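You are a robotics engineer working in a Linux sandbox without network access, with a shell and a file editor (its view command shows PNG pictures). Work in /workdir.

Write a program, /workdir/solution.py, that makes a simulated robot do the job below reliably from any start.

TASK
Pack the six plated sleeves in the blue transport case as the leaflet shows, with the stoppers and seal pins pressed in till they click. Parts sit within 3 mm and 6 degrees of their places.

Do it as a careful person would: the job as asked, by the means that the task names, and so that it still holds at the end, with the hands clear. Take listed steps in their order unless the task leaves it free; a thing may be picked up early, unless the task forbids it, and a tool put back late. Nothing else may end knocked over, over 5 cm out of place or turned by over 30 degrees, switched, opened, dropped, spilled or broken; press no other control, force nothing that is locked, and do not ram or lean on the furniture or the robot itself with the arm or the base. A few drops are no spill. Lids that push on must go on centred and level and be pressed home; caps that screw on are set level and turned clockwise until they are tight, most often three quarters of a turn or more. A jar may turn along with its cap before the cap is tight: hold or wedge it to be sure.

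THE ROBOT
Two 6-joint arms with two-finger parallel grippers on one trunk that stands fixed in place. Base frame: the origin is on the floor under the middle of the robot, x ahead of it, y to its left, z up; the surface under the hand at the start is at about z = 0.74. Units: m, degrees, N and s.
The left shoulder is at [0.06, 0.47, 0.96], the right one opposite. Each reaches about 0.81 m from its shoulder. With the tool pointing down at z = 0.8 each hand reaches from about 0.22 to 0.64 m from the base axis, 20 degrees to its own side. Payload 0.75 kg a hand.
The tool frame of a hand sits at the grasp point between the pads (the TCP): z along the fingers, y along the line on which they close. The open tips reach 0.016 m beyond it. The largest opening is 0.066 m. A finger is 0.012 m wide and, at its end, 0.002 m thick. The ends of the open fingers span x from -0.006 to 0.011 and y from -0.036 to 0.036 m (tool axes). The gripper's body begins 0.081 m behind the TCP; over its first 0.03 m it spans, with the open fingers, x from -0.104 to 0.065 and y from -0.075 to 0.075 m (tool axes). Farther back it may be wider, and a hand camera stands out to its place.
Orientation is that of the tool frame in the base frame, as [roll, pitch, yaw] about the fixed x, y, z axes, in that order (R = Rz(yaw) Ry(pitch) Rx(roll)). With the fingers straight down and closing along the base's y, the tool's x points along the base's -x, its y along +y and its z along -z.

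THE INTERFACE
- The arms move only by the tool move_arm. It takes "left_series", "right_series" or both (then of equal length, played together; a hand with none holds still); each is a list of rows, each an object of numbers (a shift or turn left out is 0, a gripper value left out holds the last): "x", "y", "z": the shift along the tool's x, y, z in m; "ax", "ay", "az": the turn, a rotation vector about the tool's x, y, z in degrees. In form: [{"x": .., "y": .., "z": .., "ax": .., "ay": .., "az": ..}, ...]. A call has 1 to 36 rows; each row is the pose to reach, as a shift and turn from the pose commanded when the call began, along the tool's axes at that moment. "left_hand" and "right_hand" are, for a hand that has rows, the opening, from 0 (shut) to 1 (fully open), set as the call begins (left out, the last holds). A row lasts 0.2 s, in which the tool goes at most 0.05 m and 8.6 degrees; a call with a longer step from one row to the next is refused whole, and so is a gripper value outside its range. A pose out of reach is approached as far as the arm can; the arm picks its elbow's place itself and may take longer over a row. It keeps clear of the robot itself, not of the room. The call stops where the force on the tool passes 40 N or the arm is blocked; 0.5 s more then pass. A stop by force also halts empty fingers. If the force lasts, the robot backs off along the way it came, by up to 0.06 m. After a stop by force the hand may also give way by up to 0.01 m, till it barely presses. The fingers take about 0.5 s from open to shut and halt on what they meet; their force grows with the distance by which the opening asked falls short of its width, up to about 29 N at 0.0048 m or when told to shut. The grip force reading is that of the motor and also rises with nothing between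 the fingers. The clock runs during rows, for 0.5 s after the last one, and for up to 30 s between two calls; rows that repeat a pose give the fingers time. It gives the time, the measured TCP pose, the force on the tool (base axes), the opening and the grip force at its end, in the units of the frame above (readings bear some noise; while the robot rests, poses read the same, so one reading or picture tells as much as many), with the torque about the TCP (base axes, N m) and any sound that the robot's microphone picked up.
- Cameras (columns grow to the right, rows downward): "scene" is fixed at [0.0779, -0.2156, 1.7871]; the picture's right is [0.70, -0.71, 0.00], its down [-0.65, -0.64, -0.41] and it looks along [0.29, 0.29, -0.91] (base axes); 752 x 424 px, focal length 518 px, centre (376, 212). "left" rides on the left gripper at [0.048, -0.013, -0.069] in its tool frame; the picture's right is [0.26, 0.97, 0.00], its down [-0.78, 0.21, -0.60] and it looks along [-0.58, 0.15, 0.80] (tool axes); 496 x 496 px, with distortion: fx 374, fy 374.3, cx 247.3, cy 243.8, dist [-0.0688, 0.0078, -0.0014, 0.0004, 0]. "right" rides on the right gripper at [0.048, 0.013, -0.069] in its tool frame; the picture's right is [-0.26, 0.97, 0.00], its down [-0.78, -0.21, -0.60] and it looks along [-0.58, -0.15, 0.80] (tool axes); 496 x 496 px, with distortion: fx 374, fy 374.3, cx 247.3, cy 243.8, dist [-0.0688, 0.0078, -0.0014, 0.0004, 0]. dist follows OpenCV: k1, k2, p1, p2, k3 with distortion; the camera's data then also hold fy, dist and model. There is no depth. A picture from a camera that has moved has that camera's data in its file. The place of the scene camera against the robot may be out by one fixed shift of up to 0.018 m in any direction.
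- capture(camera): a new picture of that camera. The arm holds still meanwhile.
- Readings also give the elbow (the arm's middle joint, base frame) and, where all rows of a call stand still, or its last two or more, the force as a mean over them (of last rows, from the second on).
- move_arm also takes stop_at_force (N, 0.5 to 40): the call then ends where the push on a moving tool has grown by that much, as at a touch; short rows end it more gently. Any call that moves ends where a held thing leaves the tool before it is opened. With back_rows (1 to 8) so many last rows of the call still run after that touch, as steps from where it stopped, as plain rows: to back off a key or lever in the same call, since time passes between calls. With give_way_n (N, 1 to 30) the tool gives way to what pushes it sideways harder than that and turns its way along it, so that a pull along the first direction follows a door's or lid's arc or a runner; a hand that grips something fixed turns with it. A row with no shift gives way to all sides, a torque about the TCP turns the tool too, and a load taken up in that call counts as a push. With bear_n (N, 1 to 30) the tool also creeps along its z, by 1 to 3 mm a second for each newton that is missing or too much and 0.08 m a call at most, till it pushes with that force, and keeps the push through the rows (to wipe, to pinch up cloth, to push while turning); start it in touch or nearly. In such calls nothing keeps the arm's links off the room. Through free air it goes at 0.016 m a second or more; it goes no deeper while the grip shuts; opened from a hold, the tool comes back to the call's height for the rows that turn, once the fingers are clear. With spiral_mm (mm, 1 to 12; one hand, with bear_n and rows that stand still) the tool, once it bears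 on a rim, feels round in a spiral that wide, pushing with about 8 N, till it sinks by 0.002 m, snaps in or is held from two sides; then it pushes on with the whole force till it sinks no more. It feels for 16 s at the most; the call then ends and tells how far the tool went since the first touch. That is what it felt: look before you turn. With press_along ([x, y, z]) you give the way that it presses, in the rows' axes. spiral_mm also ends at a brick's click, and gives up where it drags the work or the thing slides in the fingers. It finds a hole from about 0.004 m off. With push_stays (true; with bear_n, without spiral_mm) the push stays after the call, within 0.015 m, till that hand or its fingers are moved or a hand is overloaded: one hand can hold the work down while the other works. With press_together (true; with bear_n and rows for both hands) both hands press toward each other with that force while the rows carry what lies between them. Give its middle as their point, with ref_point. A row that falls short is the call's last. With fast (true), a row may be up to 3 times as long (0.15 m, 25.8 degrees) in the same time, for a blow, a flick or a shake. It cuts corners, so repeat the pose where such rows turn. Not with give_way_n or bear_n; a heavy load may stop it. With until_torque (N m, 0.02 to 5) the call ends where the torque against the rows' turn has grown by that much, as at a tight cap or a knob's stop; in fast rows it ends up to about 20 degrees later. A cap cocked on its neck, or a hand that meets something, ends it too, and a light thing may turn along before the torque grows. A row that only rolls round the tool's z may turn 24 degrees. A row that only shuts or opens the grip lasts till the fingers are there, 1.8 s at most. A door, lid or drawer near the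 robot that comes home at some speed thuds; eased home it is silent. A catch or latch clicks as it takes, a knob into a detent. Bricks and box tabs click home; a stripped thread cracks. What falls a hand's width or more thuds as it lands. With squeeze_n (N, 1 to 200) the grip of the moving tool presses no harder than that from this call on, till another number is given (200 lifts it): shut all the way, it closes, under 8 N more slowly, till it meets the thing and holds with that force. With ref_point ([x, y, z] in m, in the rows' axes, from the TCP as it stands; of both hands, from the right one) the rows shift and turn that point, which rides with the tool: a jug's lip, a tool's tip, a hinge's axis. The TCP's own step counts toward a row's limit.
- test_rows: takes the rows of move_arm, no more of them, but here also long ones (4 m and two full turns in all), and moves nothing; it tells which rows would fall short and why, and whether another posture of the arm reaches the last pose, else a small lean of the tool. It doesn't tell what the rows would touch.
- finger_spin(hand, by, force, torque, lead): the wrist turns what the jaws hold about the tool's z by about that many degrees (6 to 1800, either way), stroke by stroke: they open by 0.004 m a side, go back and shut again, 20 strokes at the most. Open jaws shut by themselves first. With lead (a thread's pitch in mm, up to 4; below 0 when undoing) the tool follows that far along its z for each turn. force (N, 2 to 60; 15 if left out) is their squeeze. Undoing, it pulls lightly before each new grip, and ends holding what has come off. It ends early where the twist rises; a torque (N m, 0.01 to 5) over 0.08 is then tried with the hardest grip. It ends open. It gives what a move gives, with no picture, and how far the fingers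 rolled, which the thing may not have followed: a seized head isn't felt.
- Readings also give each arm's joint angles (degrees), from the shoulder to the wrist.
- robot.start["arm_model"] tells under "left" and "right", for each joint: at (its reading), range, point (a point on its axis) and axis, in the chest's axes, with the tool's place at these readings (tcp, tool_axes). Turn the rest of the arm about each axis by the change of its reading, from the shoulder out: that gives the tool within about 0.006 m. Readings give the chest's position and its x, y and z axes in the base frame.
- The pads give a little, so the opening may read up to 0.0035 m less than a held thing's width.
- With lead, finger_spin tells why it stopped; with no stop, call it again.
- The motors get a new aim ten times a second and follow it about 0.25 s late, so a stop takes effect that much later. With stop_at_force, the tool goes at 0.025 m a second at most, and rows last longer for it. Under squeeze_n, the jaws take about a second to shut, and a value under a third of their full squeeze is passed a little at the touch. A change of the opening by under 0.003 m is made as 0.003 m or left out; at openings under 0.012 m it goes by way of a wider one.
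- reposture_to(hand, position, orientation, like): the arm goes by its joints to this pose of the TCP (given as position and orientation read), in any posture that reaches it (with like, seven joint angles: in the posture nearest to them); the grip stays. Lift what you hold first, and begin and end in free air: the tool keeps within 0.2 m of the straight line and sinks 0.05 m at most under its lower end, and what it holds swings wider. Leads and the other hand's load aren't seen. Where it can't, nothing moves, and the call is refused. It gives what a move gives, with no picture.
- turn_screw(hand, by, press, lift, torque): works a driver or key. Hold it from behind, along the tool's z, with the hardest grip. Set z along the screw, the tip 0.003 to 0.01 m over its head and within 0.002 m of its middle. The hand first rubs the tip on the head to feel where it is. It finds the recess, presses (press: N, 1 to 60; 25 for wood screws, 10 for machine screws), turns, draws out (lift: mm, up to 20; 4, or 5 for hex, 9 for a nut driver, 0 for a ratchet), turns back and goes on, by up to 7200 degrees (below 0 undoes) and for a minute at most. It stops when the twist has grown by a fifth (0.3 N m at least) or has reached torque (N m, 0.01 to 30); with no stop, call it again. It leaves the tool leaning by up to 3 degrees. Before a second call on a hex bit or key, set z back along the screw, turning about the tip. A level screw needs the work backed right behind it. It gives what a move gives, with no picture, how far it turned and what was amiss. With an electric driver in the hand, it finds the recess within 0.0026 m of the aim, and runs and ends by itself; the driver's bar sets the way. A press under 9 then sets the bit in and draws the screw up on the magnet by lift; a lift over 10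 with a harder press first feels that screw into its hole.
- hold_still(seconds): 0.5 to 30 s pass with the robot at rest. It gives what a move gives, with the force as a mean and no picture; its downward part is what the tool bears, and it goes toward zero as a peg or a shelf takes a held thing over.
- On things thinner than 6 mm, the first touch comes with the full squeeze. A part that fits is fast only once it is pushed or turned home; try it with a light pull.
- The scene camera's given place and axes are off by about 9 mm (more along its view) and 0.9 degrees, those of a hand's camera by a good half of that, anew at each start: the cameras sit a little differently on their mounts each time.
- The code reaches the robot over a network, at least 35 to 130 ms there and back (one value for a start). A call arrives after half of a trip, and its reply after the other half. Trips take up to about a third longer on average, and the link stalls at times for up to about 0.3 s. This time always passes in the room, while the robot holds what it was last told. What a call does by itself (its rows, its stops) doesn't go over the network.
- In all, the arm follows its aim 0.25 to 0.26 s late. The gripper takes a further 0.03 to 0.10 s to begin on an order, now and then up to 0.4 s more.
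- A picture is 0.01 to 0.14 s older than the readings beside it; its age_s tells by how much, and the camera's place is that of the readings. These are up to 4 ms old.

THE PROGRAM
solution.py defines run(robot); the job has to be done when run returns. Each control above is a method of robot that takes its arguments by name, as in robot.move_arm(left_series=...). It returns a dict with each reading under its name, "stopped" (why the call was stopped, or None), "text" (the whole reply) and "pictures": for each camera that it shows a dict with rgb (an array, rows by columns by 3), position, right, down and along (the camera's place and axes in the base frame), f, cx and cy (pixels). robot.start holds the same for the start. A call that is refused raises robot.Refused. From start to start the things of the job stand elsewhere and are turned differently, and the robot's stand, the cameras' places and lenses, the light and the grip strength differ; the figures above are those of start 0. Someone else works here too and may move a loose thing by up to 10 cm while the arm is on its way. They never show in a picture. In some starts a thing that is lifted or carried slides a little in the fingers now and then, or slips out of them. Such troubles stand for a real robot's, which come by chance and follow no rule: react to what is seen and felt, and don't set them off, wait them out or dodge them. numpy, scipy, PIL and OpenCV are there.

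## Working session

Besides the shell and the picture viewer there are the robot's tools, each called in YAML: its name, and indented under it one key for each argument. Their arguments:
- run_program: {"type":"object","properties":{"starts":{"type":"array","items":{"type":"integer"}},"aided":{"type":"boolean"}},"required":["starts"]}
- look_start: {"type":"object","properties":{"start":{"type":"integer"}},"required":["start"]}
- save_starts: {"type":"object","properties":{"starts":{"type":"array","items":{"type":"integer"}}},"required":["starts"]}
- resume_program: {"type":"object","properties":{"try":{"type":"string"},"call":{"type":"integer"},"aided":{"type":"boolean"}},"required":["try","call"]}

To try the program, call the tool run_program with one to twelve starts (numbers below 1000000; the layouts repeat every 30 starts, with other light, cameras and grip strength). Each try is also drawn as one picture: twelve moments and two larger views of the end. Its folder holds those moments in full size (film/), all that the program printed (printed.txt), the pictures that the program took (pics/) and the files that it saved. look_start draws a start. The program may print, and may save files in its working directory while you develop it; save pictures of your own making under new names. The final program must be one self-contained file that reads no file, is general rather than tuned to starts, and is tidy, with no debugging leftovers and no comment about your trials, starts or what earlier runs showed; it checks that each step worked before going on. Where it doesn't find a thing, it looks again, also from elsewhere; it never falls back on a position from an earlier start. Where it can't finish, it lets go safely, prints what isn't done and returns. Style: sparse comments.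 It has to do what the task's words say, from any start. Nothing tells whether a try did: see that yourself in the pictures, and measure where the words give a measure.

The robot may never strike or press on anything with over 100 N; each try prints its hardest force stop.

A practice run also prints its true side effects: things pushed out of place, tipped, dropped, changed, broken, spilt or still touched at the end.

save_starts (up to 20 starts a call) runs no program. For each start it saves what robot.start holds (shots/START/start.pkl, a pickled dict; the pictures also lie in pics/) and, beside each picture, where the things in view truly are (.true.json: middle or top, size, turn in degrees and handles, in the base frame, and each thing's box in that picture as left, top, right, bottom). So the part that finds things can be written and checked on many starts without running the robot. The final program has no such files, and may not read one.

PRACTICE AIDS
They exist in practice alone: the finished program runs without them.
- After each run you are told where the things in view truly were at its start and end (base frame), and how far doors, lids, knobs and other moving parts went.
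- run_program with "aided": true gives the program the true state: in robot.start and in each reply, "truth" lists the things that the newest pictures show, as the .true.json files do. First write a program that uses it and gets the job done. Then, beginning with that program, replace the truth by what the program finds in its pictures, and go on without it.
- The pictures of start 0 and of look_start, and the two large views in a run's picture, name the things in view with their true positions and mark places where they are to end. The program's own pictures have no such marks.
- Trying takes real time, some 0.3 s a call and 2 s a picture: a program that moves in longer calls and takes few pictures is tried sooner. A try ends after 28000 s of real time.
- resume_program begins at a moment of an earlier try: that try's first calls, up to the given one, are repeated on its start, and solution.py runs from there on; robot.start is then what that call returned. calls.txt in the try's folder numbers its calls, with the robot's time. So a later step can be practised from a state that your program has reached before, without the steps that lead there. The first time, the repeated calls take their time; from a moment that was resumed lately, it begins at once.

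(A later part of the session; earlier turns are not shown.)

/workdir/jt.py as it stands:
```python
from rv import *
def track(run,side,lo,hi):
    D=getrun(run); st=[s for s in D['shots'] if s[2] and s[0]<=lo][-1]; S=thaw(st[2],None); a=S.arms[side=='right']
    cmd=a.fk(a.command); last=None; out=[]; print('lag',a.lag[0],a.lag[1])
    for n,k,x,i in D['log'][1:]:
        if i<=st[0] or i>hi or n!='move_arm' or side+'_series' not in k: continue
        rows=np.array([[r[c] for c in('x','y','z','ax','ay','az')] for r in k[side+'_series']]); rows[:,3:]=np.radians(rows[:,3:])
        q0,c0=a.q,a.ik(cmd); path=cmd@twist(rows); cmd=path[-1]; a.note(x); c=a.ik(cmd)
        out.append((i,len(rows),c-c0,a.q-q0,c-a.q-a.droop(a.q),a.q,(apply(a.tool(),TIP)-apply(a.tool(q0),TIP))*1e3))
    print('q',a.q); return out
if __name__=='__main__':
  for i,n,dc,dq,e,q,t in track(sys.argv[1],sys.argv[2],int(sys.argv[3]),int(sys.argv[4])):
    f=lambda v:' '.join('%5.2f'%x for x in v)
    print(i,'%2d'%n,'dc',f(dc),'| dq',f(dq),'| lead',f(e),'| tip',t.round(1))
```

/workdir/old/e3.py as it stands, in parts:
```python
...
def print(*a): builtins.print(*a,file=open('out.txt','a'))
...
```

View /workdir/runs/018_start0/film.png

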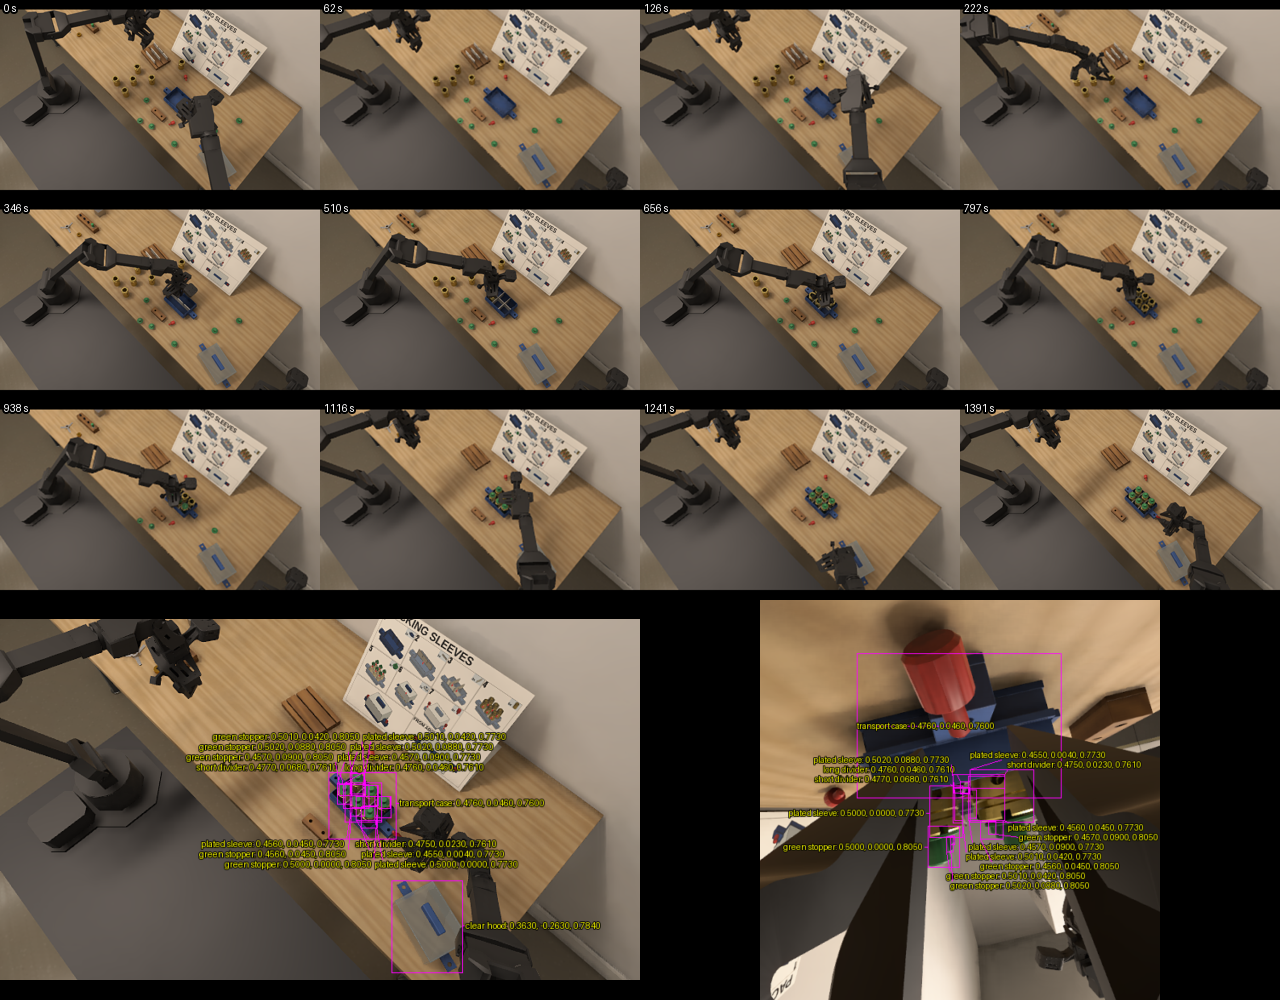

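```bash
cd /workdir; grep -v "stops so far" runs/018_start0/out.txt | awk '/== call 449/,/== call 758/' | cut -c1-150 | grep -v "in hand\|locate" | head -150
```

```text
== call 449 t None real 468 stopper
   left [0.36 0.18 0.75] goal 5 cost 3.6 grasp [ 0.  -0.  15.7] tilt 10
   at grasp [ 0.   0.4  1.  -0.1 -0.2 -0.4] q [-44.93  27.23 113.37   3.76  28.77 -16.99]
   gripped 0.0125 28.8 [ 0.8  0.7  1.  -0.1 -0.  -0.3]
== call 463 t None real 481 picked
   off [-1.1  0.8  1.2  0.  -0.3 -0.4]
   off [-0.3  0.1  0.6 -0.  -0.1 -0.1]
   put [-0.6  0.4 -2.3  0.3  0.1 -0.2] F [ 1.2 -1.9  0.4] w 0.0125
   put [-0.8 -0.1 -0.2 -0.3 -0.  -0.2] F [-2.6  2.   1.2] w 0.0125
   put [ 0.8 -0.9  1.7 -0.1 -0.4 -0.2] F [-1.1  1.8  1. ] w 0.0125
      press 2.0 [-0.27  0.04 -1.1 ] [-0.07 -0.07 -0.01] trim [ 0. -0. -0. -0. -0. -0.] F [ 5.5 -5.1 10.8] 0.0125 0
      press 4.5 [-0.4   0.29 -1.2 ] [-0.    0.   -0.01] trim [ 0.01  0.08 -0.15  0.    0.15  0.01] F [-2.8  2.  14.5] 0.0125 0
   [call 477] None ['heard: snap']
      press 7.0 [-0.41  0.28 -2.4 ] [-0.    0.   -0.01] trim [ 0.02  0.14 -0.28  0.    0.2   0.01] F [ 5.1 -3.9 18.8] 0.0125 0
      press 9.5 [-0.31  0.28 -2.5 ] [-0.    0.   -0.01] trim [ 0.02  0.2  -0.39  0.01  0.26  0.  ] F [-4.   3.8 23.4] 0.0125 0
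      press 12.0 [-0.4   0.65 -3.89] [ 0.14  0.01 -0.09] trim [ 0.02  0.26 -0.5   0.01  0.31 -0.01] F [ 0.1 -0.2 29.8] 0.0125 0
      press 14.5 [-0.25  0.58 -4.08] [ 0.2  -0.07  0.13] trim [ 0.03  0.31 -0.58 -0.05  0.27 -0.04] F [ 0.8 -1.8 36.7] 0.0125 0
      press 17.0 [-0.54  0.31 -3.6 ] [0.06 0.07 0.09] trim [ 0.08  0.34 -0.63 -0.25  0.22  0.2 ] F [ 0.8 -1.3  2.9] 0.0125 0
   click False
   seat [43.4 21.5 51.3 -0.8  0.3  0. ]
   TRUE green stopper [-43.28 -21.52  45.  ] -28.0 [0.792, 0.818]
== call 487 t None real 506 stopper
   right [ 0.6  -0.23  0.75] goal 1 cost 4.1 grasp [-0.   0.  16.4] tilt 20
   at grasp [ 1.6 -0.2  2.   0.3  0.1  0.3] q [24.12 48.91 71.92  0.29 37.53 -4.22]
   gripped 0.0125 28.8 [ 1.3 -0.4  1.9  0.1  0.   0. ]
== call 503 t None real 522 picked
   off [ 0.8  1.1  0.  -1.   1.7 -0.1]
   off [ 2.6  0.5 -2.1 -1.2  1.4 -0. ]
   off [ 1.  -0.7 -1.7 -1.7  2.2 -0.3]
   off [ 2.3  0.5  0.7 -0.9  1.1 -0.2]
   put [-0.2 -0.2  1.5 -0.4  0.2 -0. ] F [ 3.3  3.  -4. ] w 0.0125
   put [ 2.8  2.1  4.4  0.4 -0.6 -0.1] F [4.3 4.4 5.9] w 0.0125
   put [ 5.6  2.7  9.8  0.8 -1.3 -0. ] F [3.7 6.  9.2] w 0.0125
      press 2.0 [-0.2 -0.1 -0. ] [-0. -0. -0.] trim [-0. -0.  0.  0.  0. -0.] F [-0.8 -1.1  8.3] 0.0125 0
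      press 4.5 [-0.1  -0.11 -0.3 ] [-0.05 -0.06  0.36] trim [-0.01  0.03 -0.06  0.01  0.03 -0.01] F [-2.3 -2.4 14.2] 0.0125 0
      press 7.0 [-1.23 -1.08 -3.  ] [-0.22  0.2   0.2 ] trim [ 0.01  0.05 -0.11 -0.07  0.06  0.31] F [ 0.9  2.4 20. ] 0.0128 0
      press 9.5 [-1.73 -1.91 -5.31] [-0.43  0.12 -0.09] trim [ 0.02  0.16 -0.24 -0.17 -0.11  0.52] F [ 0.4  0.8 27.4] 0.0125 0
      press 12.0 [-1.65 -1.25 -5.5 ] [-0.03  0.27  0.08] trim [-0.05  0.35 -0.52  0.06 -0.31  0.29] F [-7.8 -9.5 34.4] 0.0125 0
      press 14.5 [-2.86 -0.71 -4.91] [-0.29  0.13  0.26] trim [-0.03  0.56 -0.89 -0.16 -0.29  0.47] F [0.8 0.8 2.5] 0.0125 0
   click False
   TRUE green stopper [-43.28 -21.52  45.  ] -28.0 [0.792, 0.818]
== call 551 t None real 568 stopper
   left [ 0.29 -0.08  0.75] goal 2 cost 4.1 grasp [-0.   0.  16.4] tilt 20
   at grasp [-0.4  0.5  0.2 -0.3  0.   0.2] q [-63.64  50.2   69.07 -12.42  41.8   31.25]
   gripped 0.0125 29.3 [-0.3  0.5  0.3 -0.4  0.   0.1]
== call 568 t None real 585 picked
   off [-0.3 -0.6 -2.2  1.1  0.5  0.1]
   off [ 0.7 -0.5  0.   1.6  0.8  0.2]
   put [ 0.5  0.1  0.3  0.  -0.1  0.3] F [ 5.  -5.  -3.5] w 0.0125
   put [-0.4 -0.2 -0.4 -0.1  0.1  0.1] F [0.2 1.  3.6] w 0.0125
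   put [-0.7 -1.2  1.2 -0.4  0.1 -0. ] F [ 2.3 -2.3  6.3] w 0.0125
      press 2.0 [ 0.2  -0.18 -0.31] [-0.34  0.18  0.54] trim [ 0. -0. -0. -0. -0.  0.] F [ 2.9 -1.8 11.2] 0.0125 0
      press 4.5 [ 0.11 -0.   -0.5 ] [-0.  -0.   0.1] trim [-0.05  0.01 -0.04  0.16  0.11  0.28] F [ 2.  -1.4 15.1] 0.0125 0
      press 7.0 [-0.08  0.38 -0.69] [0.13 0.   0.14] trim [-0.05  0.   -0.02  0.12  0.1   0.38] F [ 2.1 -2.6 19.9] 0.0125 0
      press 9.5 [ 0.4   0.39 -1.6 ] [-0.   0.   0.1] trim [-0.02  0.   -0.   -0.02  0.    0.58] F [ 4.3 -5.2 24.5] 0.0125 0
      press 12.0 [-0.6   1.05 -3.42] [ 0.14  0.15 -0.21] trim [-0.06  0.   -0.   -0.04  0.    0.62] F [ 3.4 -3.1 29.4] 0.0128 0
      press 14.5 [-0.21  0.87 -3.72] [ 0.    0.15 -0.15] trim [-0.11  0.08 -0.1   0.1  -0.1   0.33] F [ 1.5 -1.1 36.7] 0.0128 0
      press 17.0 [-0.29  0.75 -3.37] [ 0.12 -0.14  0.37] trim [-0.19  0.14 -0.21  0.32 -0.12  0.02] F [-0.7  0.   2.8] 0.0128 0
   click False
   seat [-1.9 19.2 51.5  0.1  0.1  0. ]
   TRUE green stopper [-43.28 -21.52  45.  ] -28.0 [0.792, 0.818]
   TRUE green stopper [  0.7  -19.99  45.  ] 239.0 [0.792, 0.818]
== call 597 t None real 615 stopper
   left [0.28 0.06 0.75] goal 2 cost 4.2 grasp [ 0.  0. 16.] tilt 15
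   at grasp [-0.4 -0.3  0.9 -0.1 -0.1  0. ] q [-55.36  34.99  98.74 -22.62  40.47  79.73]
   gripped 0.0125 28.1 [ 0.4 -0.2  1.  -0.1  0.1 -0.5]
== call 608 t None real 625 picked
   off [ 1.6  0.2 -1.   0.4 -0.6  0.5]
   off [-0.1 -0.   0.2  1.3 -0.6  0. ]
   put [-0.2 -1.5  0.1 -0.3  0.4 -0.2] F [ 9.3 -7.6 -3.2] w 0.0125
   put [-0.1  0.2 -0.2 -0.1  0.  -0. ] F [-1.5  2.1  3.1] w 0.0125
   put [-0.4 -0.2  1.4 -0.   0.2  0.2] F [-2.6  2.   5.4] w 0.0125
      press 2.0 [-0.23  0.25 -0.2 ] [0.07 0.07 0.  ] trim [ 0. -0. -0. -0. -0.  0.] F [-5.3  3.1  7.4] 0.0125 0
      press 4.5 [-0.13  0.14 -0.7 ] [0.07 0.07 0.1 ] trim [-0.   -0.    0.02 -0.01 -0.09  0.  ] F [ 0.6 -0.4 16.1] 0.0125 0
      press 7.0 [ 0.05  0.21 -0.98] [ 0.21 -0.06 -0.04] trim [ 0.01 -0.02  0.07 -0.04 -0.19  0.1 ] F [-4.   2.4 20.5] 0.0125 0
      press 9.5 [ 0.36 -0.03 -1.99] [-0.   -0.13 -0.18] trim [ 0.05 -0.05  0.14 -0.22 -0.29  0.2 ] F [ 4.  -2.5 25.8] 0.0125 0
      press 12.0 [ 0.37 -0.04 -3.29] [-0.   -0.14  0.02] trim [ 0.04 -0.04  0.11 -0.25 -0.2   0.07] F [ 3.9 -3.3 32.1] 0.0125 0
      press 14.5 [ 0.17 -0.24 -2.79] [-0.   -0.14  0.02] trim [ 0.05 -0.03  0.08 -0.33 -0.1   0.13] F [0.2 0.9 2.5] 0.0125 0
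   click False
   seat [ 44.1 -24.   51.9  -0.1  -0.   -0. ]
   TRUE green stopper [-43.28 -21.52  45.  ] -28.0 [0.792, 0.818]
   TRUE green stopper [-43.88  24.48  45.  ] 37.0 [0.792, 0.818]
   TRUE green stopper [  0.7  -19.99  45.  ] 239.0 [0.792, 0.818]
== call 635 t None real 654 stopper
   left [0.26 0.12 0.75] goal 1 cost 4.9 grasp [-0.   0.  16.4] tilt 20
   at grasp [-0.2 -0.4  1.  -0.1 -0.2  0.3] q [-49.2   30.07 110.12 -31.96  43.34 114.37]
   gripped 0.0125 29.1 [ 0.1 -0.5  1.  -0.  -0.1 -0.1]
== call 647 t None real 665 picked
   off [ 0.5  0.4 -0.4  1.6 -1.   0.3]
   off [ 0.3 -0.5 -1.   1.4 -1.3  0.1]
   put [-0.4 -0.3  1.7  0.1 -0.  -0.5] F [-0.6  0.7 -4.7] w 0.0125
   put [ 0.1 -0.3  2.5 -0.1  0.2 -0.2] F [-6.6  6.5  4.7] w 0.0125
   put [-1.9 -1.6  6.9 -0.5  0.5  0. ] F [-1.4  1.6  7. ] w 0.0125
      press 2.0 [-2.02  1.94 -5.73] [ 0.41  0.44 -0.  ] trim [-0. -0. -0. -0. -0.  0.] F [-0.9  0.6  5.5] 0.0125 0
      press 4.5 [-0.26  0.34 -6.59] [-0.15 -0.14 -0.03] trim [-0.    0.13 -0.13  0.03 -0.42 -0.02] F [ 0.2  1.  17.7] 0.0125 0
      press 7.0 [-1.05  0.86 -7.88] [ 0.19 -0.06  0.25] trim [-0.01  0.29 -0.47  0.04 -0.09 -0.06] F [-9.3  9.1 22. ] 0.0125 0
      press 9.5 [-1.04  1.07 -9.32] [0.06 0.22 0.03] trim [ 0.07  0.44 -0.75 -0.26 -0.04  0.35] F [-4.3  6.  29.9] 0.0125 0
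      press 12.0 [-0.86  1.04 -9.5 ] [0.19 0.09 0.01] trim [ 0.05  0.57 -0.95 -0.15 -0.1   0.3 ] F [-6.1  6.1 34.1] 0.0125 0
      press 14.5 [-1.05  0.77 -9.02] [ 0.06  0.22 -0.07] trim [ 0.06  0.67 -1.11 -0.23 -0.19  0.35] F [-1.2  0.8  1. ] 0.0125 0
   click False
   seat [ -2.6 -25.8  51.7  -0.   -0.   -0. ]
   TRUE green stopper [-43.31 -20.52  45.  ] -28.0 [0.792, 0.818]
   TRUE green stopper [ 2.13 25.09 45.  ] 122.0 [0.792, 0.818]
   TRUE green stopper [-43.88  24.48  45.  ] 37.0 [0.792, 0.818]
   TRUE green stopper [  1.7  -19.95  45.  ] 239.0 [0.792, 0.818]
== call 675 t None real 696 stopper
   right [ 0.48 -0.17  0.75] goal 0 cost 5.5 grasp [ 0.   0.  16.4] tilt 20
   at grasp [ 0.  -0.2 -0.2 -0.1  0.1  0.1] q [ 31.18  37.3   94.83  19.22  30.69 -48.45]
   gripped 0.0125 29.0 [-0.5  0.1  0.2 -0.2 -0.2 -0.1]
== call 687 t None real 710 picked
   off [ 0.4  0.2  0.4 -1.8  0.7  0.2]
   off [ 0.6  0.2 -2.  -1.9  0.6  0. ]
   put [ 0.1 -0.4  0.5 -0.1 -0.5 -0. ] F [-0.6 -0.5 -4. ] w 0.0125
   put [-1.4 -1.3 -2.1 -0.4  0.1  0.1] F [-10.7 -10.9   0.5] w 0.0125
   put [-0.7  0.3  1.6 -0.1  0.1 -0.2] F [1.8 2.4 4.3] w 0.0125
      press 2.0 [ 0.04 -0.05 -0.21] [ 0.07 -0.07 -0.  ] trim [ 0. -0.  0.  0.  0.  0.] F [-4.8 -5.7  6.7] 0.0125 0
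      press 4.5 [ 0.1  0.  -0.6] [ 0.  0. -0.] trim [ 0.01  0.07 -0.15 -0.01  0.15  0.01] F [ 3.1  3.3 15.1] 0.0125 0
      press 7.0 [-0.05 -0.32 -0.7 ] [-0.2  -0.07  0.02] trim [ 0.01  0.05 -0.12 -0.01  0.14  0.02] F [-5.1 -5.4 19.4] 0.0125 0
      press 9.5 [ 0.3  -0.18 -1.61] [-0.13 -0.14 -0.08] trim [-0.03  0.04 -0.09  0.16  0.05 -0.06] F [ 3.9  5.1 23.2] 0.0125 0
      press 12.0 [-0.13 -0.7  -4.1 ] [-0.21  0.06  0.06] trim [-0.06  0.03 -0.07  0.35  0.04 -0.21] F [-1.8 -1.8 27.8] 0.0125 0
      press 14.5 [-0.08 -0.65 -4.29] [-0.15  0.13  0.1 ] trim [-0.05  0.02  0.    0.41 -0.15 -0.18] F [ 0.   0.2 36.1] 0.0125 0
      press 17.0 [-0.38 -0.57 -3.78] [-0.02  0.28  0.18] trim [-0.02 -0.01  0.1   0.37 -0.35 -0.06] F [-2.3 -3.   1.1] 0.0125 0
   click False
   seat [-44.2 -26.4  52.1  -0.1   0.    0. ]
   TRUE green stopper [-43.31 -20.52  45.  ] -28.0 [0.792, 0.818]
   TRUE green stopper [ 2.13 25.09 45.  ] 122.0 [0.792, 0.818]
   TRUE green stopper [-43.88  24.48  45.  ] 37.0 [0.792, 0.818]
   TRUE green stopper [  1.7  -19.95  45.  ] 239.0 [0.792, 0.818]
   TRUE green stopper [45.1  26.59 45.  ] -66.0 [0.792, 0.818]
== call 716 t None real 740 hood
   right [ 0.36 -0.27  0.78] goal 0 cost 6.1 grasp [ 0.   0.  74.6] tilt 40
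   at grasp [-0.4 -0.3  1.  -0.2  0.4  0.3] q [ 45.01  37.92  89.06 -19.04  88.51 -24.38]
   gripped 0.0154 29.2 [-0.5 -0.2  0.9 -0.2  0.4  0.2]
== call 728 t None real 750 picked
   off [ 0.3 -1.1 -1.3  0.3 -0.2  0.2]
   off [-1.5 -2.8 -2.  -0.3  0.   0.1]
   off [-1.7 -1.2  0.4  0.   0.1  0.3]
   off [-1.7 -1.2  0.4  0.   0.1  0.3]
   put [ 0.7 -0.6 -2.1 -0.  -0.4 -0.1] F [-7.4 -6.7  0.7] w 0.0
   put [ 1.7 -0.2 -3.3 -0.  -0.4  0.2] F [-7.6 -7.1  1.7] w 0.0
   put [ 0.2  0.2 -0.1  0.   0.1  0. ] F [3.9 2.4 2.1] w 0.0
== call 758 t None real 773 seal pin
```

```bash
cd /workdir; python3 jt.py 18_0 right 819 852; python3 jt.py 18_0 right 503 535
```

```text
lag [-0.08 -0.69 -0.45  0.03  0.1   0.03] [0.01 1.11 0.27 0.2  0.23 0.14]
q [  29.86   50.05   80.29   71.26   49.82 -117.82]
820  3 dc -0.00  0.00 -0.00  0.00 -0.39 -0.00 | dq -0.01  0.04 -0.10 -0.09 -0.39  0.20 | lead -0.05  1.15 -0.59  0.06  0.07  0.17 | tip [ 1.7 -0.2 -0.6]
821  3 dc -0.00  0.00  0.00 -0.07  0.20  0.00 | dq -0.05  0.19 -0.22 -0.21  0.12 -0.13 | lead  0.00  0.96 -0.37  0.20  0.15  0.30 | tip [ 0.4 -0.3 -1. ]
822  3 dc  0.00  0.00 -0.00  0.15  0.23  0.00 | dq  0.01  0.27 -0.41 -0.06  0.37  0.70 | lead -0.01  0.69  0.04  0.42  0.01 -0.40 | tip [-0.2  0.9 -0.2]
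823  3 dc -0.21  0.00  0.00 -0.02  0.45  0.04 | dq -0.20 -0.01 -0.00  0.11  0.10 -0.49 | lead -0.02  0.69  0.04  0.29  0.36  0.12 | tip [ 1.3 -1.2  0.4]
824  3 dc  0.00  0.00  0.00  0.10  0.25  0.00 | dq  0.01 -0.01  0.05  0.13  0.28  0.03 | lead -0.03  0.71 -0.01  0.26  0.33  0.09 | tip [-1.2  0.3  0.5]
825  3 dc -0.00  0.00  0.00  0.05 -0.02 -0.00 | dq -0.02  0.03 -0.04 -0.13  0.16  0.56 | lead -0.01  0.67  0.03  0.44  0.16 -0.47 | tip [-0.5 -0.2 -0.2]
827  3 dc  0.00 -0.00 -0.00 -0.05 -0.15 -0.10 | dq  0.01  0.00 -0.03 -0.04 -0.16 -0.38 | lead -0.02  0.67  0.06  0.42  0.17 -0.19 | tip [ 0.7 -0.  -0.1]
828  3 dc  0.00  0.00  0.00  0.00  0.17 -0.14 | dq  0.01  0.01 -0.01  0.02 -0.00 -0.32 | lead -0.02  0.66  0.07  0.40  0.34 -0.01 | tip [ 0.   0.1 -0. ]
829  3 dc  0.00 -0.00  0.00 -0.28  0.03 -0.00 | dq -0.01  0.02 -0.03 -0.06  0.06  0.22 | lead -0.01  0.64  0.10  0.18  0.31 -0.23 | tip [-0.1 -0.1 -0.1]
830  3 dc  0.00  0.00 -0.00 -0.00  0.06 -0.01 | dq -0.02  0.02  0.03  0.03 -0.00 -0.07 | lead  0.01  0.62  0.07  0.15  0.37 -0.17 | tip [ 0.  -0.2 -0.3]
831  3 dc  0.00  0.00 -0.00  0.00  0.04 -0.17 | dq  0.01 -0.03  0.03 -0.11  0.23 -0.34 | lead -0.00  0.65  0.04  0.26  0.18  0.01 | tip [-1.  -0.   0.2]
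832  3 dc  0.00 -0.00  0.00  0.35 -0.00  0.00 | dq -0.02  0.00  0.02  0.31 -0.04 -0.03 | lead  0.01  0.65  0.02  0.30  0.22  0.04 | tip [0.4 0.4 0.5]
834  3 dc  0.00 -0.00  0.00 -0.20 -0.19 -0.00 | dq  0.01  0.04 -0.07 -0.09 -0.09 -0.11 | lead  0.00  0.61  0.09  0.19  0.12  0.14 | tip [ 0.4 -0.  -0.3]
835  3 dc -0.15 -0.00  0.00  0.29  0.38  0.00 | dq -0.02 -0.02  0.08  0.49  0.15 -0.11 | lead -0.12  0.63  0.01 -0.01  0.35  0.25 | tip [-0.2  0.6  1. ]
836  3 dc -0.04  0.00  0.00 -0.09  0.02  0.00 | dq -0.18  0.02 -0.06 -0.30  0.24 -0.02 | lead  0.01  0.61  0.07  0.20  0.13  0.27 | tip [ 0.4 -1.6 -0.2]
837  3 dc -0.00  0.00 -0.00 -0.00  0.17  0.00 | dq -0.00 -0.01  0.06 -0.14  0.01  0.28 | lead  0.02  0.61  0.01  0.34  0.29 -0.01 | tip [-0.4 -0.4 -0.5]
838  3 dc  0.00  0.00 -0.00  0.30  0.00 -0.33 | dq  0.00  0.03 -0.11  0.25  0.23 -0.14 | lead  0.01  0.58  0.12  0.39  0.06 -0.20 | tip [-0.1  0.8  1.1]
839  3 dc  0.00  0.00  0.00  0.00 -0.06  0.00 | dq  0.01 -0.04  0.05  0.11 -0.15 -0.25 | lead  0.00  0.62  0.07  0.28  0.15  0.05 | tip [0.5 0.1 0.2]
841  3 dc -0.00 -0.00 -0.00 -0.19  0.00  0.12 | dq -0.00  0.02 -0.05 -0.30  0.04 -0.05 | lead  0.01  0.60  0.12  0.39  0.11  0.21 | tip [-0.2 -0.5 -0.6]
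842  3 dc  0.00  0.00  0.00  0.00  0.00  0.07 | dq -0.03 -0.06  0.13  0.10 -0.17  0.54 | lead  0.04  0.66 -0.01  0.29  0.29 -0.26 | tip [ 0.4 -0.4 -0.1]
843  3 dc  0.05  0.00  0.00  0.17  0.00 -0.21 | dq -0.01  0.03 -0.01  0.28  0.04 -0.37 | lead  0.10  0.63  0.00  0.18  0.25 -0.10 | tip [0.2 0.4 0.5]
844  3 dc  0.02  0.00 -0.00 -0.04 -0.00  0.00 | dq -0.01  0.03 -0.06 -0.03  0.08 -0.39 | lead  0.13  0.60  0.06  0.18  0.17  0.29 | tip [ 0. -0. -0.]
845  3 dc  0.02  0.00  0.00 -0.05  0.00 -0.06 | dq  0.04  0.03 -0.02  0.08 -0.13 -0.04 | lead  0.10  0.57  0.08  0.04  0.30  0.27 | tip [ 0.2  0.4 -0.2]
846  3 dc  0.00  0.00 -0.00 -0.03  0.14  0.07 | dq -0.01  0.02 -0.03 -0.20  0.05  0.42 | lead  0.11  0.55  0.11  0.21  0.39 -0.08 | tip [-0.2 -0.3 -0.4]
847  4 dc  0.39  0.00  0.69 -0.16 -1.60 -0.25 | dq  0.34 -0.04  0.18 -0.18 -1.19 -0.01 | lead  0.16  0.59  0.62  0.24 -0.02 -0.33 | tip [ 0.8  1.1 -2.4]
848  3 dc  0.05  0.00 -0.11 -0.56 -0.00  0.66 | dq  0.07  0.01  0.37 -0.45 -0.08 -0.09 | lead  0.14  0.57  0.14  0.13  0.05  0.42 | tip [-2.5 -1.4 -3.1]
849  3 dc -0.00  0.00  0.00  0.59 -0.07 -0.00 | dq  0.01  0.00 -0.04  0.20 -0.02  1.09 | lead  0.13  0.57  0.18  0.53  0.00 -0.67 | tip [0.3 0.5 0.6]
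850  3 dc -0.00  0.00  0.00  0.03 -0.05 -0.28 | dq -0.01  0.07 -0.07  0.28 -0.17 -0.62 | lead  0.14  0.50  0.24  0.28  0.12 -0.33 | tip [1.1 0.5 0. ]
851  4 dc  0.00  1.47 -0.78  0.62 -0.19 -1.34 | dq  0.01  1.13 -0.45  0.60 -0.24 -1.49 | lead  0.13  0.84 -0.09  0.30  0.17 -0.18 | tip [ 0.7  0.6 -7.8]
852  4 dc -0.00  1.28  0.43  0.74 -0.32 -1.19 | dq -0.13  0.34 -0.05  1.33  0.21 -0.85 | lead  0.26  1.79  0.40 -0.30 -0.36 -0.52 | tip [ 1.   1.1 -0. ]
lag [-0.03 -0.63 -0.35  0.07 -0.2  -0.14] [ 0.09  0.77  0.39  0.28  0.11 -0.09]
q [50.86 45.23 65.64 -2.65 46.81  3.35]
504 20 dc 26.86  1.44 -7.99 -2.43  9.20  7.57 | dq 26.78 -0.17 -8.65 -2.36  9.21  7.88 | lead  0.04  0.83  0.28  0.10  0.06 -0.31 | tip [-152.5  227.    43.8]
506  3 dc  0.00  0.00  0.00 -0.43 -0.22  0.00 | dq -0.02 -0.01  0.08 -0.28 -0.16 -0.30 | lead  0.07  0.84  0.20 -0.04  0.00 -0.00 | tip [ 1.  -0.6 -0.1]
507  3 dc  0.00  0.00  0.00  0.00  0.00  0.07 | dq  0.04  0.05  0.33 -0.04 -0.48  0.07 | lead  0.03  0.79 -0.13 -0.01  0.48 -0.01 | tip [-0.4  0.1 -2. ]
508  3 dc  0.00  0.00 -0.00 -0.13  0.00  0.25 | dq -0.00 -0.01  0.02 -0.36  0.00  0.41 | lead  0.03  0.80 -0.15  0.22  0.48 -0.18 | tip [ 0.8 -0.8 -0. ]
509  3 dc -0.00 -0.00  0.00  0.28 -0.00  0.00 | dq -0.01  0.04 -0.03  0.70  0.07 -0.28 | lead  0.04  0.76 -0.12 -0.20  0.41  0.10 | tip [-1.7  1.1 -0.4]
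510  3 dc  0.00 -0.00  0.00 -0.25  0.00  0.01 | dq -0.01  0.01 -0.01 -0.20  0.20  0.02 | lead  0.05  0.75 -0.11 -0.25  0.21  0.08 | tip [ 0.1 -1.  -0.3]
511  3 dc  0.00  0.00  0.00 -0.08 -0.60  0.06 | dq -0.00  0.13 -0.28 -0.24 -0.24  0.06 | lead  0.05  0.62  0.17 -0.10 -0.16  0.08 | tip [1.8 1.1 0.7]
513  3 dc -0.00  0.00  0.00  0.24  0.51 -0.00 | dq -0.01 -0.01  0.17 -0.05 -0.06  0.39 | lead  0.06  0.63 -0.00  0.19  0.41 -0.32 | tip [-0.2 -0.7 -0.9]
514  3 dc  0.00 -1.37 -0.00  0.09 -0.05 -0.01 | dq  0.03 -0.02  0.03  0.08  0.19  0.07 | lead  0.03 -0.71 -0.03  0.19  0.17 -0.39 | tip [-1.  -0.2 -0.2]
515  3 dc  0.00 -0.08  0.00 -0.00 -0.00 -0.06 | dq  0.02 -0.04  0.02  0.05  0.12 -0.11 | lead  0.01 -0.76 -0.05  0.14  0.05 -0.35 | tip [-0.5 -0.1  0.2]
516  3 dc -0.00 -0.00  0.00 -0.36 -0.43  0.00 | dq -0.00 -0.00 -0.11  0.04 -0.40 -0.68 | lead  0.01 -0.75  0.06 -0.25  0.02  0.33 | tip [1.2 1.6 1.2]
517  3 dc  0.00  0.00 -0.00 -0.04  0.46  0.09 | dq -0.01 -0.04  0.01 -0.15  0.76  0.72 | lead  0.02 -0.71  0.05 -0.15 -0.28 -0.30 | tip [-1.2 -2.4 -0.5]
518  3 dc -0.00  0.00 -0.00  0.00 -0.31  0.04 | dq -0.01  0.02 -0.13 -0.14 -0.09  0.08 | lead  0.03 -0.73  0.18 -0.01 -0.50 -0.34 | tip [1.  0.4 0.7]
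520  3 dc  0.00  0.00  0.00  0.18 -0.12 -0.06 | dq -0.01 -0.11  0.14  0.02 -0.54 -0.39 | lead  0.04 -0.62  0.04  0.15 -0.07 -0.01 | tip [0.9 1.1 1. ]
521  3 dc  0.00  0.00 -0.00  0.06  0.14 -0.00 | dq  0.02 -0.03  0.01  0.50 -0.10 -0.02 | lead  0.02 -0.59  0.02 -0.28  0.17  0.01 | tip [-1.1  1.3  0.3]
522  3 dc  0.00  0.00  0.00 -0.39  0.07  0.00 | dq -0.03  0.03 -0.11 -0.43  0.29 -0.13 | lead  0.05 -0.62  0.14 -0.23 -0.04  0.14 | tip [ 1.  -1.5 -0. ]
523  3 dc  0.00 -0.00  0.00  0.26 -0.00 -0.08 | dq  0.01 -0.07  0.07 -0.00 -0.00  0.01 | lead  0.04 -0.55  0.06  0.03 -0.04  0.04 | tip [-0.2 -0.1  0.3]
524  3 dc  0.00  0.00  0.00 -0.00  0.00  0.09 | dq  0.03  0.02 -0.08 -0.10  0.07  0.28 | lead  0.01 -0.58  0.15  0.13 -0.11 -0.14 | tip [0.1 0.1 0.2]
525  3 dc  0.00 -0.00  0.00 -0.02 -0.00  0.00 | dq -0.01 -0.06  0.06  0.08 -0.10  0.03 | lead  0.02 -0.52  0.09  0.02 -0.01 -0.18 | tip [0.  0.2 0.4]
527  3 dc -0.00  0.00  0.00  0.08  0.24 -0.00 | dq  0.01  0.01 -0.15  0.01  0.24 -0.01 | lead  0.02 -0.53  0.23  0.09 -0.01 -0.17 | tip [-0.1 -0.   0.5]
528  3 dc  0.00  0.00  0.00  0.01  0.20  0.00 | dq  0.03 -0.05  0.09  0.10  0.36  0.06 | lead -0.02 -0.48  0.15  0.01 -0.17 -0.23 | tip [-1.5 -0.9 -0.5]
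529  3 dc -0.00  0.00  0.00 -0.36 -0.31 -0.00 | dq -0.03 -0.04  0.01 -0.26 -0.27 -0.13 | lead  0.01 -0.44  0.13 -0.09 -0.21 -0.09 | tip [1.4 0.1 0.7]
530  3 dc  0.00  0.00  0.31  0.32 -0.14 -0.00 | dq -0.02 -0.02  0.07  0.28 -0.36 -0.01 | lead  0.03 -0.42  0.37 -0.05  0.01 -0.08 | tip [0.1 1.1 0.2]
531  3 dc  0.00 -0.00  0.08 -0.00  0.10  0.00 | dq -0.01  0.03  0.20 -0.16 -0.13 -0.08 | lead  0.04 -0.45  0.26  0.11  0.24 -0.00 | tip [ 0.  -0.9 -1.4]
532  3 dc  0.00  0.00  0.00  0.05 -0.00  0.00 | dq  0.00 -0.03  0.04  0.21 -0.01 -0.05 | lead  0.04 -0.42  0.22 -0.05  0.25  0.04 | tip [-0.5  0.3  0.1]
533  4 dc -0.11 -0.90  2.98 -0.17 -4.02 -0.06 | dq  0.02 -0.30  2.76 -0.20 -3.86  0.26 | lead -0.09 -1.02  0.44 -0.02  0.08 -0.28 | tip [-0.2 -0.2 -9. ]
534  3 dc  0.00 -0.00 -0.93 -0.00  0.29  0.00 | dq  0.02 -0.09 -0.54 -0.02  0.63 -0.17 | lead -0.12 -0.93  0.05  0.00 -0.26 -0.10 | tip [0.5 0.8 3.5]
535  3 dc  0.00  0.00 -0.00 -0.00  0.57 -0.00 | dq  0.00 -0.06 -0.02 -0.21  0.49  0.32 | lead -0.12 -0.88  0.07  0.21 -0.18 -0.42 | tip [-0.5 -1.5  0.1]
```

```bash
cd /workdir; grep -v "stops so" runs/019_start0/out.txt; python3 - <<'E'
import pickle,numpy as np
np.set_printoptions(precision=2,suppress=True,linewidth=200)
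D=pickle.load(open('runs/019_start0/log.pkl','rb'))
for n,k,x,i in D['log'][1:48]:
    print(i,n,x['time_s'],x['right_joint angles'],x['right_position'],x['right_orientation'],x['right_ft_force'],x['right_moment'])
E
```

```text
none   0 sd [0.01 0.03 0.05 0.01 0.06 0.01] tip [0.09 0.06 0.13] gain  28.5
none   0.25 sd [0.02 0.03 0.05 0.18 0.16 0.15] tip [0.36 0.48 0.27] gain [ 1.05 -0.25  0.91] 40.2
j6     0 sd [0.01 0.02 0.1  0.13 0.05 0.22] tip [0.36 0.56 0.46] gain  51.8
j6     0.25 sd [0.02 0.01 0.04 0.14 0.16 0.22] tip [0.46 0.48 0.3 ] gain [1.1  0.83 0.75] 63.5
j2     0 sd [0.01 0.01 0.03 0.01 0.1  0.02] tip [0.17 0.24 0.14] gain  75.1
j2     0.25 sd [0.04 0.02 0.14 0.25 0.24 0.22] tip [0.36 0.61 0.6 ] gain [0.96 0.85 1.28] 86.7
j2x2   0 sd [0.02 0.01 0.05 0.02 0.11 0.03] tip [0.22 0.37 0.33] gain  102.4
j2x2   0.25 sd [0.04 0.03 0.08 0.28 0.2  0.22] tip [0.67 0.48 0.42] gain [ 1.02 -0.38 -0.33] 118.0
z2     0 sd [0.01 0.02 0.09 0.06 0.2  0.06] tip [0.43 0.45 0.55] gain  129.6
z2     0.25 sd [0.03 0.03 0.04 0.13 0.17 0.15] tip [0.35 0.51 0.46] gain [0.19 0.36 0.79] 141.2
j2big  0 sd [0.02 0.04 0.03 0.07 0.12 0.06] tip [0.26 0.35 0.39] gain  152.9
j2big  0.25 sd [0.02 0.03 0.1  0.19 0.12 0.14] tip [0.42 0.43 0.34] gain [1.37 0.98 0.32] 164.5
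rep    0 sd [0.01 0.02 0.04 0.01 0.06 0.01] tip [0.06 0.12 0.11] gain  172.1
rep    0.25 sd [0.01 0.01 0.03 0.23 0.14 0.2 ] tip [0.54 0.48 0.24] gain [ 1.06 -0.02  0.46] 179.8
end real 100
1 move_arm 4.4 [52.6, 19.4, 0.0, 73.0, 0.0, 88.7, 52.3] [0.3346, -0.1111, 1.0109] [-179.2, -0.6, -179.8] [-1.2, -3.1, -0.5] [0.16, -0.04, -0.03]
2 reposture_to 5.2 [52.6, 19.4, 0.0, 73.0, 0.0, 88.7, 52.3] [0.3346, -0.1111, 1.0109] [-179.2, -0.6, -179.8] [-1.1, -2.7, 0.2] [0.17, -0.04, 0.03]
3 move_arm 10.4 [5.2, -18.8, 0.0, 121.5, -0.2, 77.9, 0.3] [0.3092, -0.4478, 0.9975] [-179.8, -0.6, -175.1] [0.1, 0.0, 1.8] [0.05, 0.06, -0.01]
4 reposture_to 11.1 [5.2, -18.6, 0.0, 121.5, -0.2, 77.9, 0.3] [0.3094, -0.4479, 0.9965] [-179.8, -0.8, -175.1] [-1.7, -0.3, 0.8] [0.0, 0.1, 0.0]
5 move_arm 16.9 [45.0, 37.8, 0.0, 70.1, -2.3, 44.0, 3.3] [0.4954, -0.0418, 0.8926] [-179.3, 28.2, -136.8] [-7.6, -7.1, 0.6] [0.03, 0.06, -0.01]
6 move_arm 18.1 [45.0, 37.8, 0.0, 70.0, -2.3, 44.1, 3.1] [0.4954, -0.0418, 0.893] [-179.2, 28.2, -136.6] [0.7, 0.6, -0.5] [-0.13, 0.15, 0.0]
7 move_arm 19.2 [45.0, 37.8, 0.0, 70.0, -2.3, 44.1, 3.1] [0.4955, -0.0418, 0.893] [-179.2, 28.2, -136.6] [2.2, 1.2, 0.6] [-0.14, 0.15, 0.01]
8 move_arm 20.4 [45.0, 37.8, 0.0, 70.0, -2.3, 44.1, 3.1] [0.4955, -0.0417, 0.8931] [-179.2, 28.2, -136.6] [0.8, 0.1, 0.4] [-0.12, 0.11, -0.01]
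9 move_arm 21.6 [45.0, 37.8, 0.0, 70.0, -2.3, 44.1, 3.1] [0.4952, -0.0418, 0.8931] [-179.2, 28.2, -136.6] [1.6, 1.4, -0.5] [-0.08, 0.12, -0.01]
10 move_arm 22.7 [45.0, 37.8, 0.0, 70.0, -2.3, 44.1, 3.1] [0.4953, -0.0418, 0.8931] [-179.2, 28.2, -136.6] [1.0, 1.0, 0.3] [-0.09, 0.11, 0.03]
11 move_arm 23.9 [45.0, 37.8, 0.0, 70.0, -2.3, 44.1, 3.1] [0.4953, -0.0418, 0.8932] [-179.2, 28.2, -136.6] [1.1, 1.4, -0.6] [-0.14, 0.13, -0.01]
12 move_arm 25.1 [45.0, 37.7, 0.0, 70.0, -2.3, 44.1, 3.1] [0.4953, -0.0418, 0.8932] [-179.2, 28.2, -136.6] [0.9, 0.9, -0.3] [-0.11, 0.1, -0.01]
13 move_arm 26.2 [45.0, 37.7, 0.0, 70.0, -2.3, 44.1, 3.1] [0.4953, -0.0417, 0.8933] [-179.2, 28.3, -136.6] [0.8, 0.4, -0.7] [-0.08, 0.05, 0.0]
14 move_arm 27.4 [45.0, 37.7, 0.0, 70.0, -2.3, 44.1, 3.1] [0.4953, -0.0417, 0.8933] [-179.2, 28.3, -136.6] [0.8, 0.4, -0.3] [-0.07, 0.08, -0.02]
15 move_arm 28.5 [45.0, 37.7, 0.0, 70.0, -2.3, 44.1, 3.1] [0.4954, -0.0417, 0.8934] [-179.2, 28.3, -136.6] [-0.5, 0.6, 0.8] [-0.08, 0.06, 0.01]
16 move_arm 29.7 [45.0, 37.7, 0.0, 70.0, -2.3, 44.1, 3.1] [0.4954, -0.0417, 0.8934] [-179.2, 28.3, -136.6] [-0.1, 0.4, -0.7] [-0.05, 0.1, 0.02]
17 move_arm 30.9 [45.0, 37.7, 0.0, 70.0, -2.3, 44.1, 3.1] [0.4954, -0.0417, 0.8935] [-179.2, 28.3, -136.6] [1.0, 0.0, -0.8] [-0.05, 0.07, 0.0]
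18 move_arm 32.0 [45.0, 37.7, 0.0, 70.0, -2.3, 44.1, 3.1] [0.4954, -0.0417, 0.8935] [-179.2, 28.3, -136.6] [0.5, 0.0, -0.5] [-0.06, 0.03, 0.0]
19 move_arm 33.2 [45.0, 37.7, 0.0, 70.0, -2.3, 44.0, 3.1] [0.4955, -0.0416, 0.8936] [-179.2, 28.3, -136.6] [1.6, 0.9, 0.4] [-0.13, 0.14, -0.03]
20 move_arm 34.4 [45.0, 37.7, 0.0, 70.0, -1.7, 44.1, 2.9] [0.4946, -0.0407, 0.8934] [-179.7, 28.2, -136.9] [-3.1, -2.7, -0.6] [0.07, -0.18, 0.02]
21 move_arm 35.5 [45.0, 37.7, 0.0, 70.0, -1.7, 44.1, 2.8] [0.4946, -0.0406, 0.8934] [-179.7, 28.3, -136.8] [3.8, 3.8, 0.0] [-0.17, 0.08, 0.01]
22 move_arm 36.7 [45.0, 37.7, 0.0, 70.0, -1.7, 44.1, 2.8] [0.4946, -0.0407, 0.8934] [-179.7, 28.3, -136.9] [-1.6, -1.3, -0.6] [-0.02, -0.05, 0.01]
23 move_arm 37.8 [45.0, 37.7, 0.0, 70.0, -1.7, 44.1, 2.8] [0.4947, -0.0407, 0.8935] [-179.7, 28.3, -136.9] [-1.4, -0.8, -0.1] [-0.04, -0.07, -0.02]
24 move_arm 39.0 [45.0, 37.7, 0.0, 70.0, -2.1, 44.1, 2.4] [0.4955, -0.0417, 0.8937] [-179.0, 28.3, -136.1] [-1.5, -2.3, -1.7] [0.0, -0.1, -0.01]
25 move_arm 40.2 [45.0, 37.7, 0.0, 70.0, -2.1, 44.1, 2.4] [0.4954, -0.0417, 0.8936] [-179.1, 28.3, -136.1] [2.9, 3.0, -0.6] [-0.08, 0.01, -0.04]
26 move_arm 41.3 [45.0, 37.7, 0.0, 70.0, -1.9, 44.1, 2.8] [0.4951, -0.0414, 0.8937] [-179.4, 28.3, -136.6] [-3.5, -2.1, -1.5] [0.03, -0.09, 0.01]
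27 move_arm 42.5 [45.0, 37.7, 0.0, 70.0, -2.2, 44.2, 3.4] [0.4954, -0.0421, 0.8936] [-179.5, 28.2, -137.1] [-2.0, -3.3, -0.1] [0.18, -0.07, -0.05]
28 move_arm 43.6 [45.0, 37.7, 0.0, 69.8, -2.1, 44.0, 3.2] [0.4961, -0.0408, 0.8948] [-179.5, 28.5, -136.9] [2.0, 2.3, 0.5] [-0.09, 0.16, -0.04]
29 move_arm 44.8 [45.0, 37.7, 0.0, 69.9, -2.0, 44.0, 3.4] [0.4959, -0.0406, 0.8947] [-179.7, 28.5, -137.3] [2.4, 3.7, 1.0] [0.0, 0.1, -0.03]
30 move_arm 46.0 [45.0, 37.7, 0.0, 69.9, -1.7, 44.0, 2.8] [0.4954, -0.0403, 0.8946] [-179.7, 28.5, -136.9] [2.6, 3.8, -0.3] [-0.11, 0.03, 0.03]
31 move_arm 47.1 [45.0, 37.7, 0.0, 69.9, -2.1, 44.0, 3.1] [0.496, -0.0409, 0.8946] [-179.4, 28.5, -136.8] [-1.9, -1.2, 0.1] [0.0, 0.1, -0.04]
32 move_arm 48.3 [45.0, 37.7, 0.0, 69.9, -1.9, 44.0, 3.3] [0.4958, -0.0406, 0.8947] [-179.7, 28.5, -137.2] [-2.3, -1.6, 0.3] [0.14, -0.01, 0.0]
33 move_arm 49.5 [45.0, 37.7, 0.0, 69.9, -2.2, 44.0, 2.8] [0.4962, -0.041, 0.8947] [-179.2, 28.5, -136.5] [-1.9, -1.2, 0.1] [-0.08, 0.06, -0.03]
34 move_arm 50.7 [45.0, 37.7, 0.0, 69.9, -2.0, 44.0, 3.4] [0.496, -0.0407, 0.8947] [-179.7, 28.5, -137.2] [-2.0, -3.0, -1.0] [0.08, -0.06, -0.03]
35 move_arm 51.8 [45.0, 37.7, 0.0, 69.9, -1.7, 44.0, 2.8] [0.4956, -0.0402, 0.8951] [-179.6, 28.5, -136.8] [-1.9, -1.5, -0.5] [0.06, -0.09, 0.0]
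36 move_arm 53.0 [45.0, 37.7, 0.0, 69.8, -1.8, 44.5, 2.8] [0.4945, -0.0415, 0.8938] [-179.6, 28.0, -136.8] [-5.6, -5.6, -1.4] [0.09, -0.19, 0.04]
37 move_arm 54.2 [45.0, 37.7, 0.0, 69.8, -2.1, 44.1, 3.4] [0.4961, -0.0409, 0.8949] [-179.6, 28.5, -137.2] [-1.9, -2.7, -0.6] [0.21, -0.09, -0.05]
38 move_arm 55.3 [45.0, 37.7, 0.0, 69.8, -2.1, 44.1, 3.4] [0.4963, -0.041, 0.8949] [-179.6, 28.5, -137.2] [-1.7, -2.0, -1.0] [0.08, -0.04, -0.01]
39 move_arm 56.5 [45.0, 37.7, 0.0, 69.8, -2.4, 44.0, 3.2] [0.4966, -0.0413, 0.8949] [-179.2, 28.5, -136.7] [1.9, 3.6, 0.5] [-0.07, 0.13, -0.02]
40 move_arm 57.6 [45.0, 37.7, 0.0, 69.8, -2.1, 43.9, 3.0] [0.4963, -0.0408, 0.8949] [-179.4, 28.6, -136.8] [3.4, 3.2, 0.4] [-0.18, 0.08, -0.01]
41 move_arm 58.8 [45.0, 37.7, 0.0, 69.9, -2.0, 43.9, 3.4] [0.4961, -0.0407, 0.8947] [-179.7, 28.6, -137.2] [2.7, 2.5, 0.4] [-0.01, 0.08, 0.0]
42 move_arm 60.0 [45.0, 37.7, 0.0, 69.9, -1.8, 44.3, 2.9] [0.4947, -0.0409, 0.8941] [-179.7, 28.2, -136.9] [-1.0, -0.3, 0.8] [0.09, -0.17, -0.01]
43 move_arm 61.1 [45.0, 37.7, 0.0, 69.9, -2.2, 44.3, 3.3] [0.4954, -0.0418, 0.8942] [-179.4, 28.2, -137.0] [-2.0, -2.5, -0.8] [0.08, -0.04, -0.03]
44 move_arm 62.3 [45.0, 37.7, 0.0, 69.8, -2.1, 44.3, 3.6] [0.4954, -0.0417, 0.8943] [-179.6, 28.2, -137.4] [-2.2, -2.2, -1.0] [0.14, -0.01, -0.05]
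45 move_arm 63.5 [45.0, 37.7, 0.0, 69.8, -1.9, 44.3, 3.2] [0.495, -0.0412, 0.8944] [-179.7, 28.2, -137.1] [-2.5, -2.1, -0.8] [0.03, -0.13, -0.02]
46 move_arm 64.6 [45.0, 37.7, 0.0, 69.9, -2.1, 43.9, 3.1] [0.4962, -0.0407, 0.8947] [-179.4, 28.6, -136.8] [2.0, 2.0, -1.7] [0.14, -0.14, 0.03]
47 move_arm 65.8 [45.0, 37.7, 0.0, 69.9, -2.1, 44.2, 3.1] [0.4957, -0.0415, 0.8942] [-179.4, 28.3, -136.8] [3.1, 3.0, -0.7] [-0.09, 0.06, 0.06]
```

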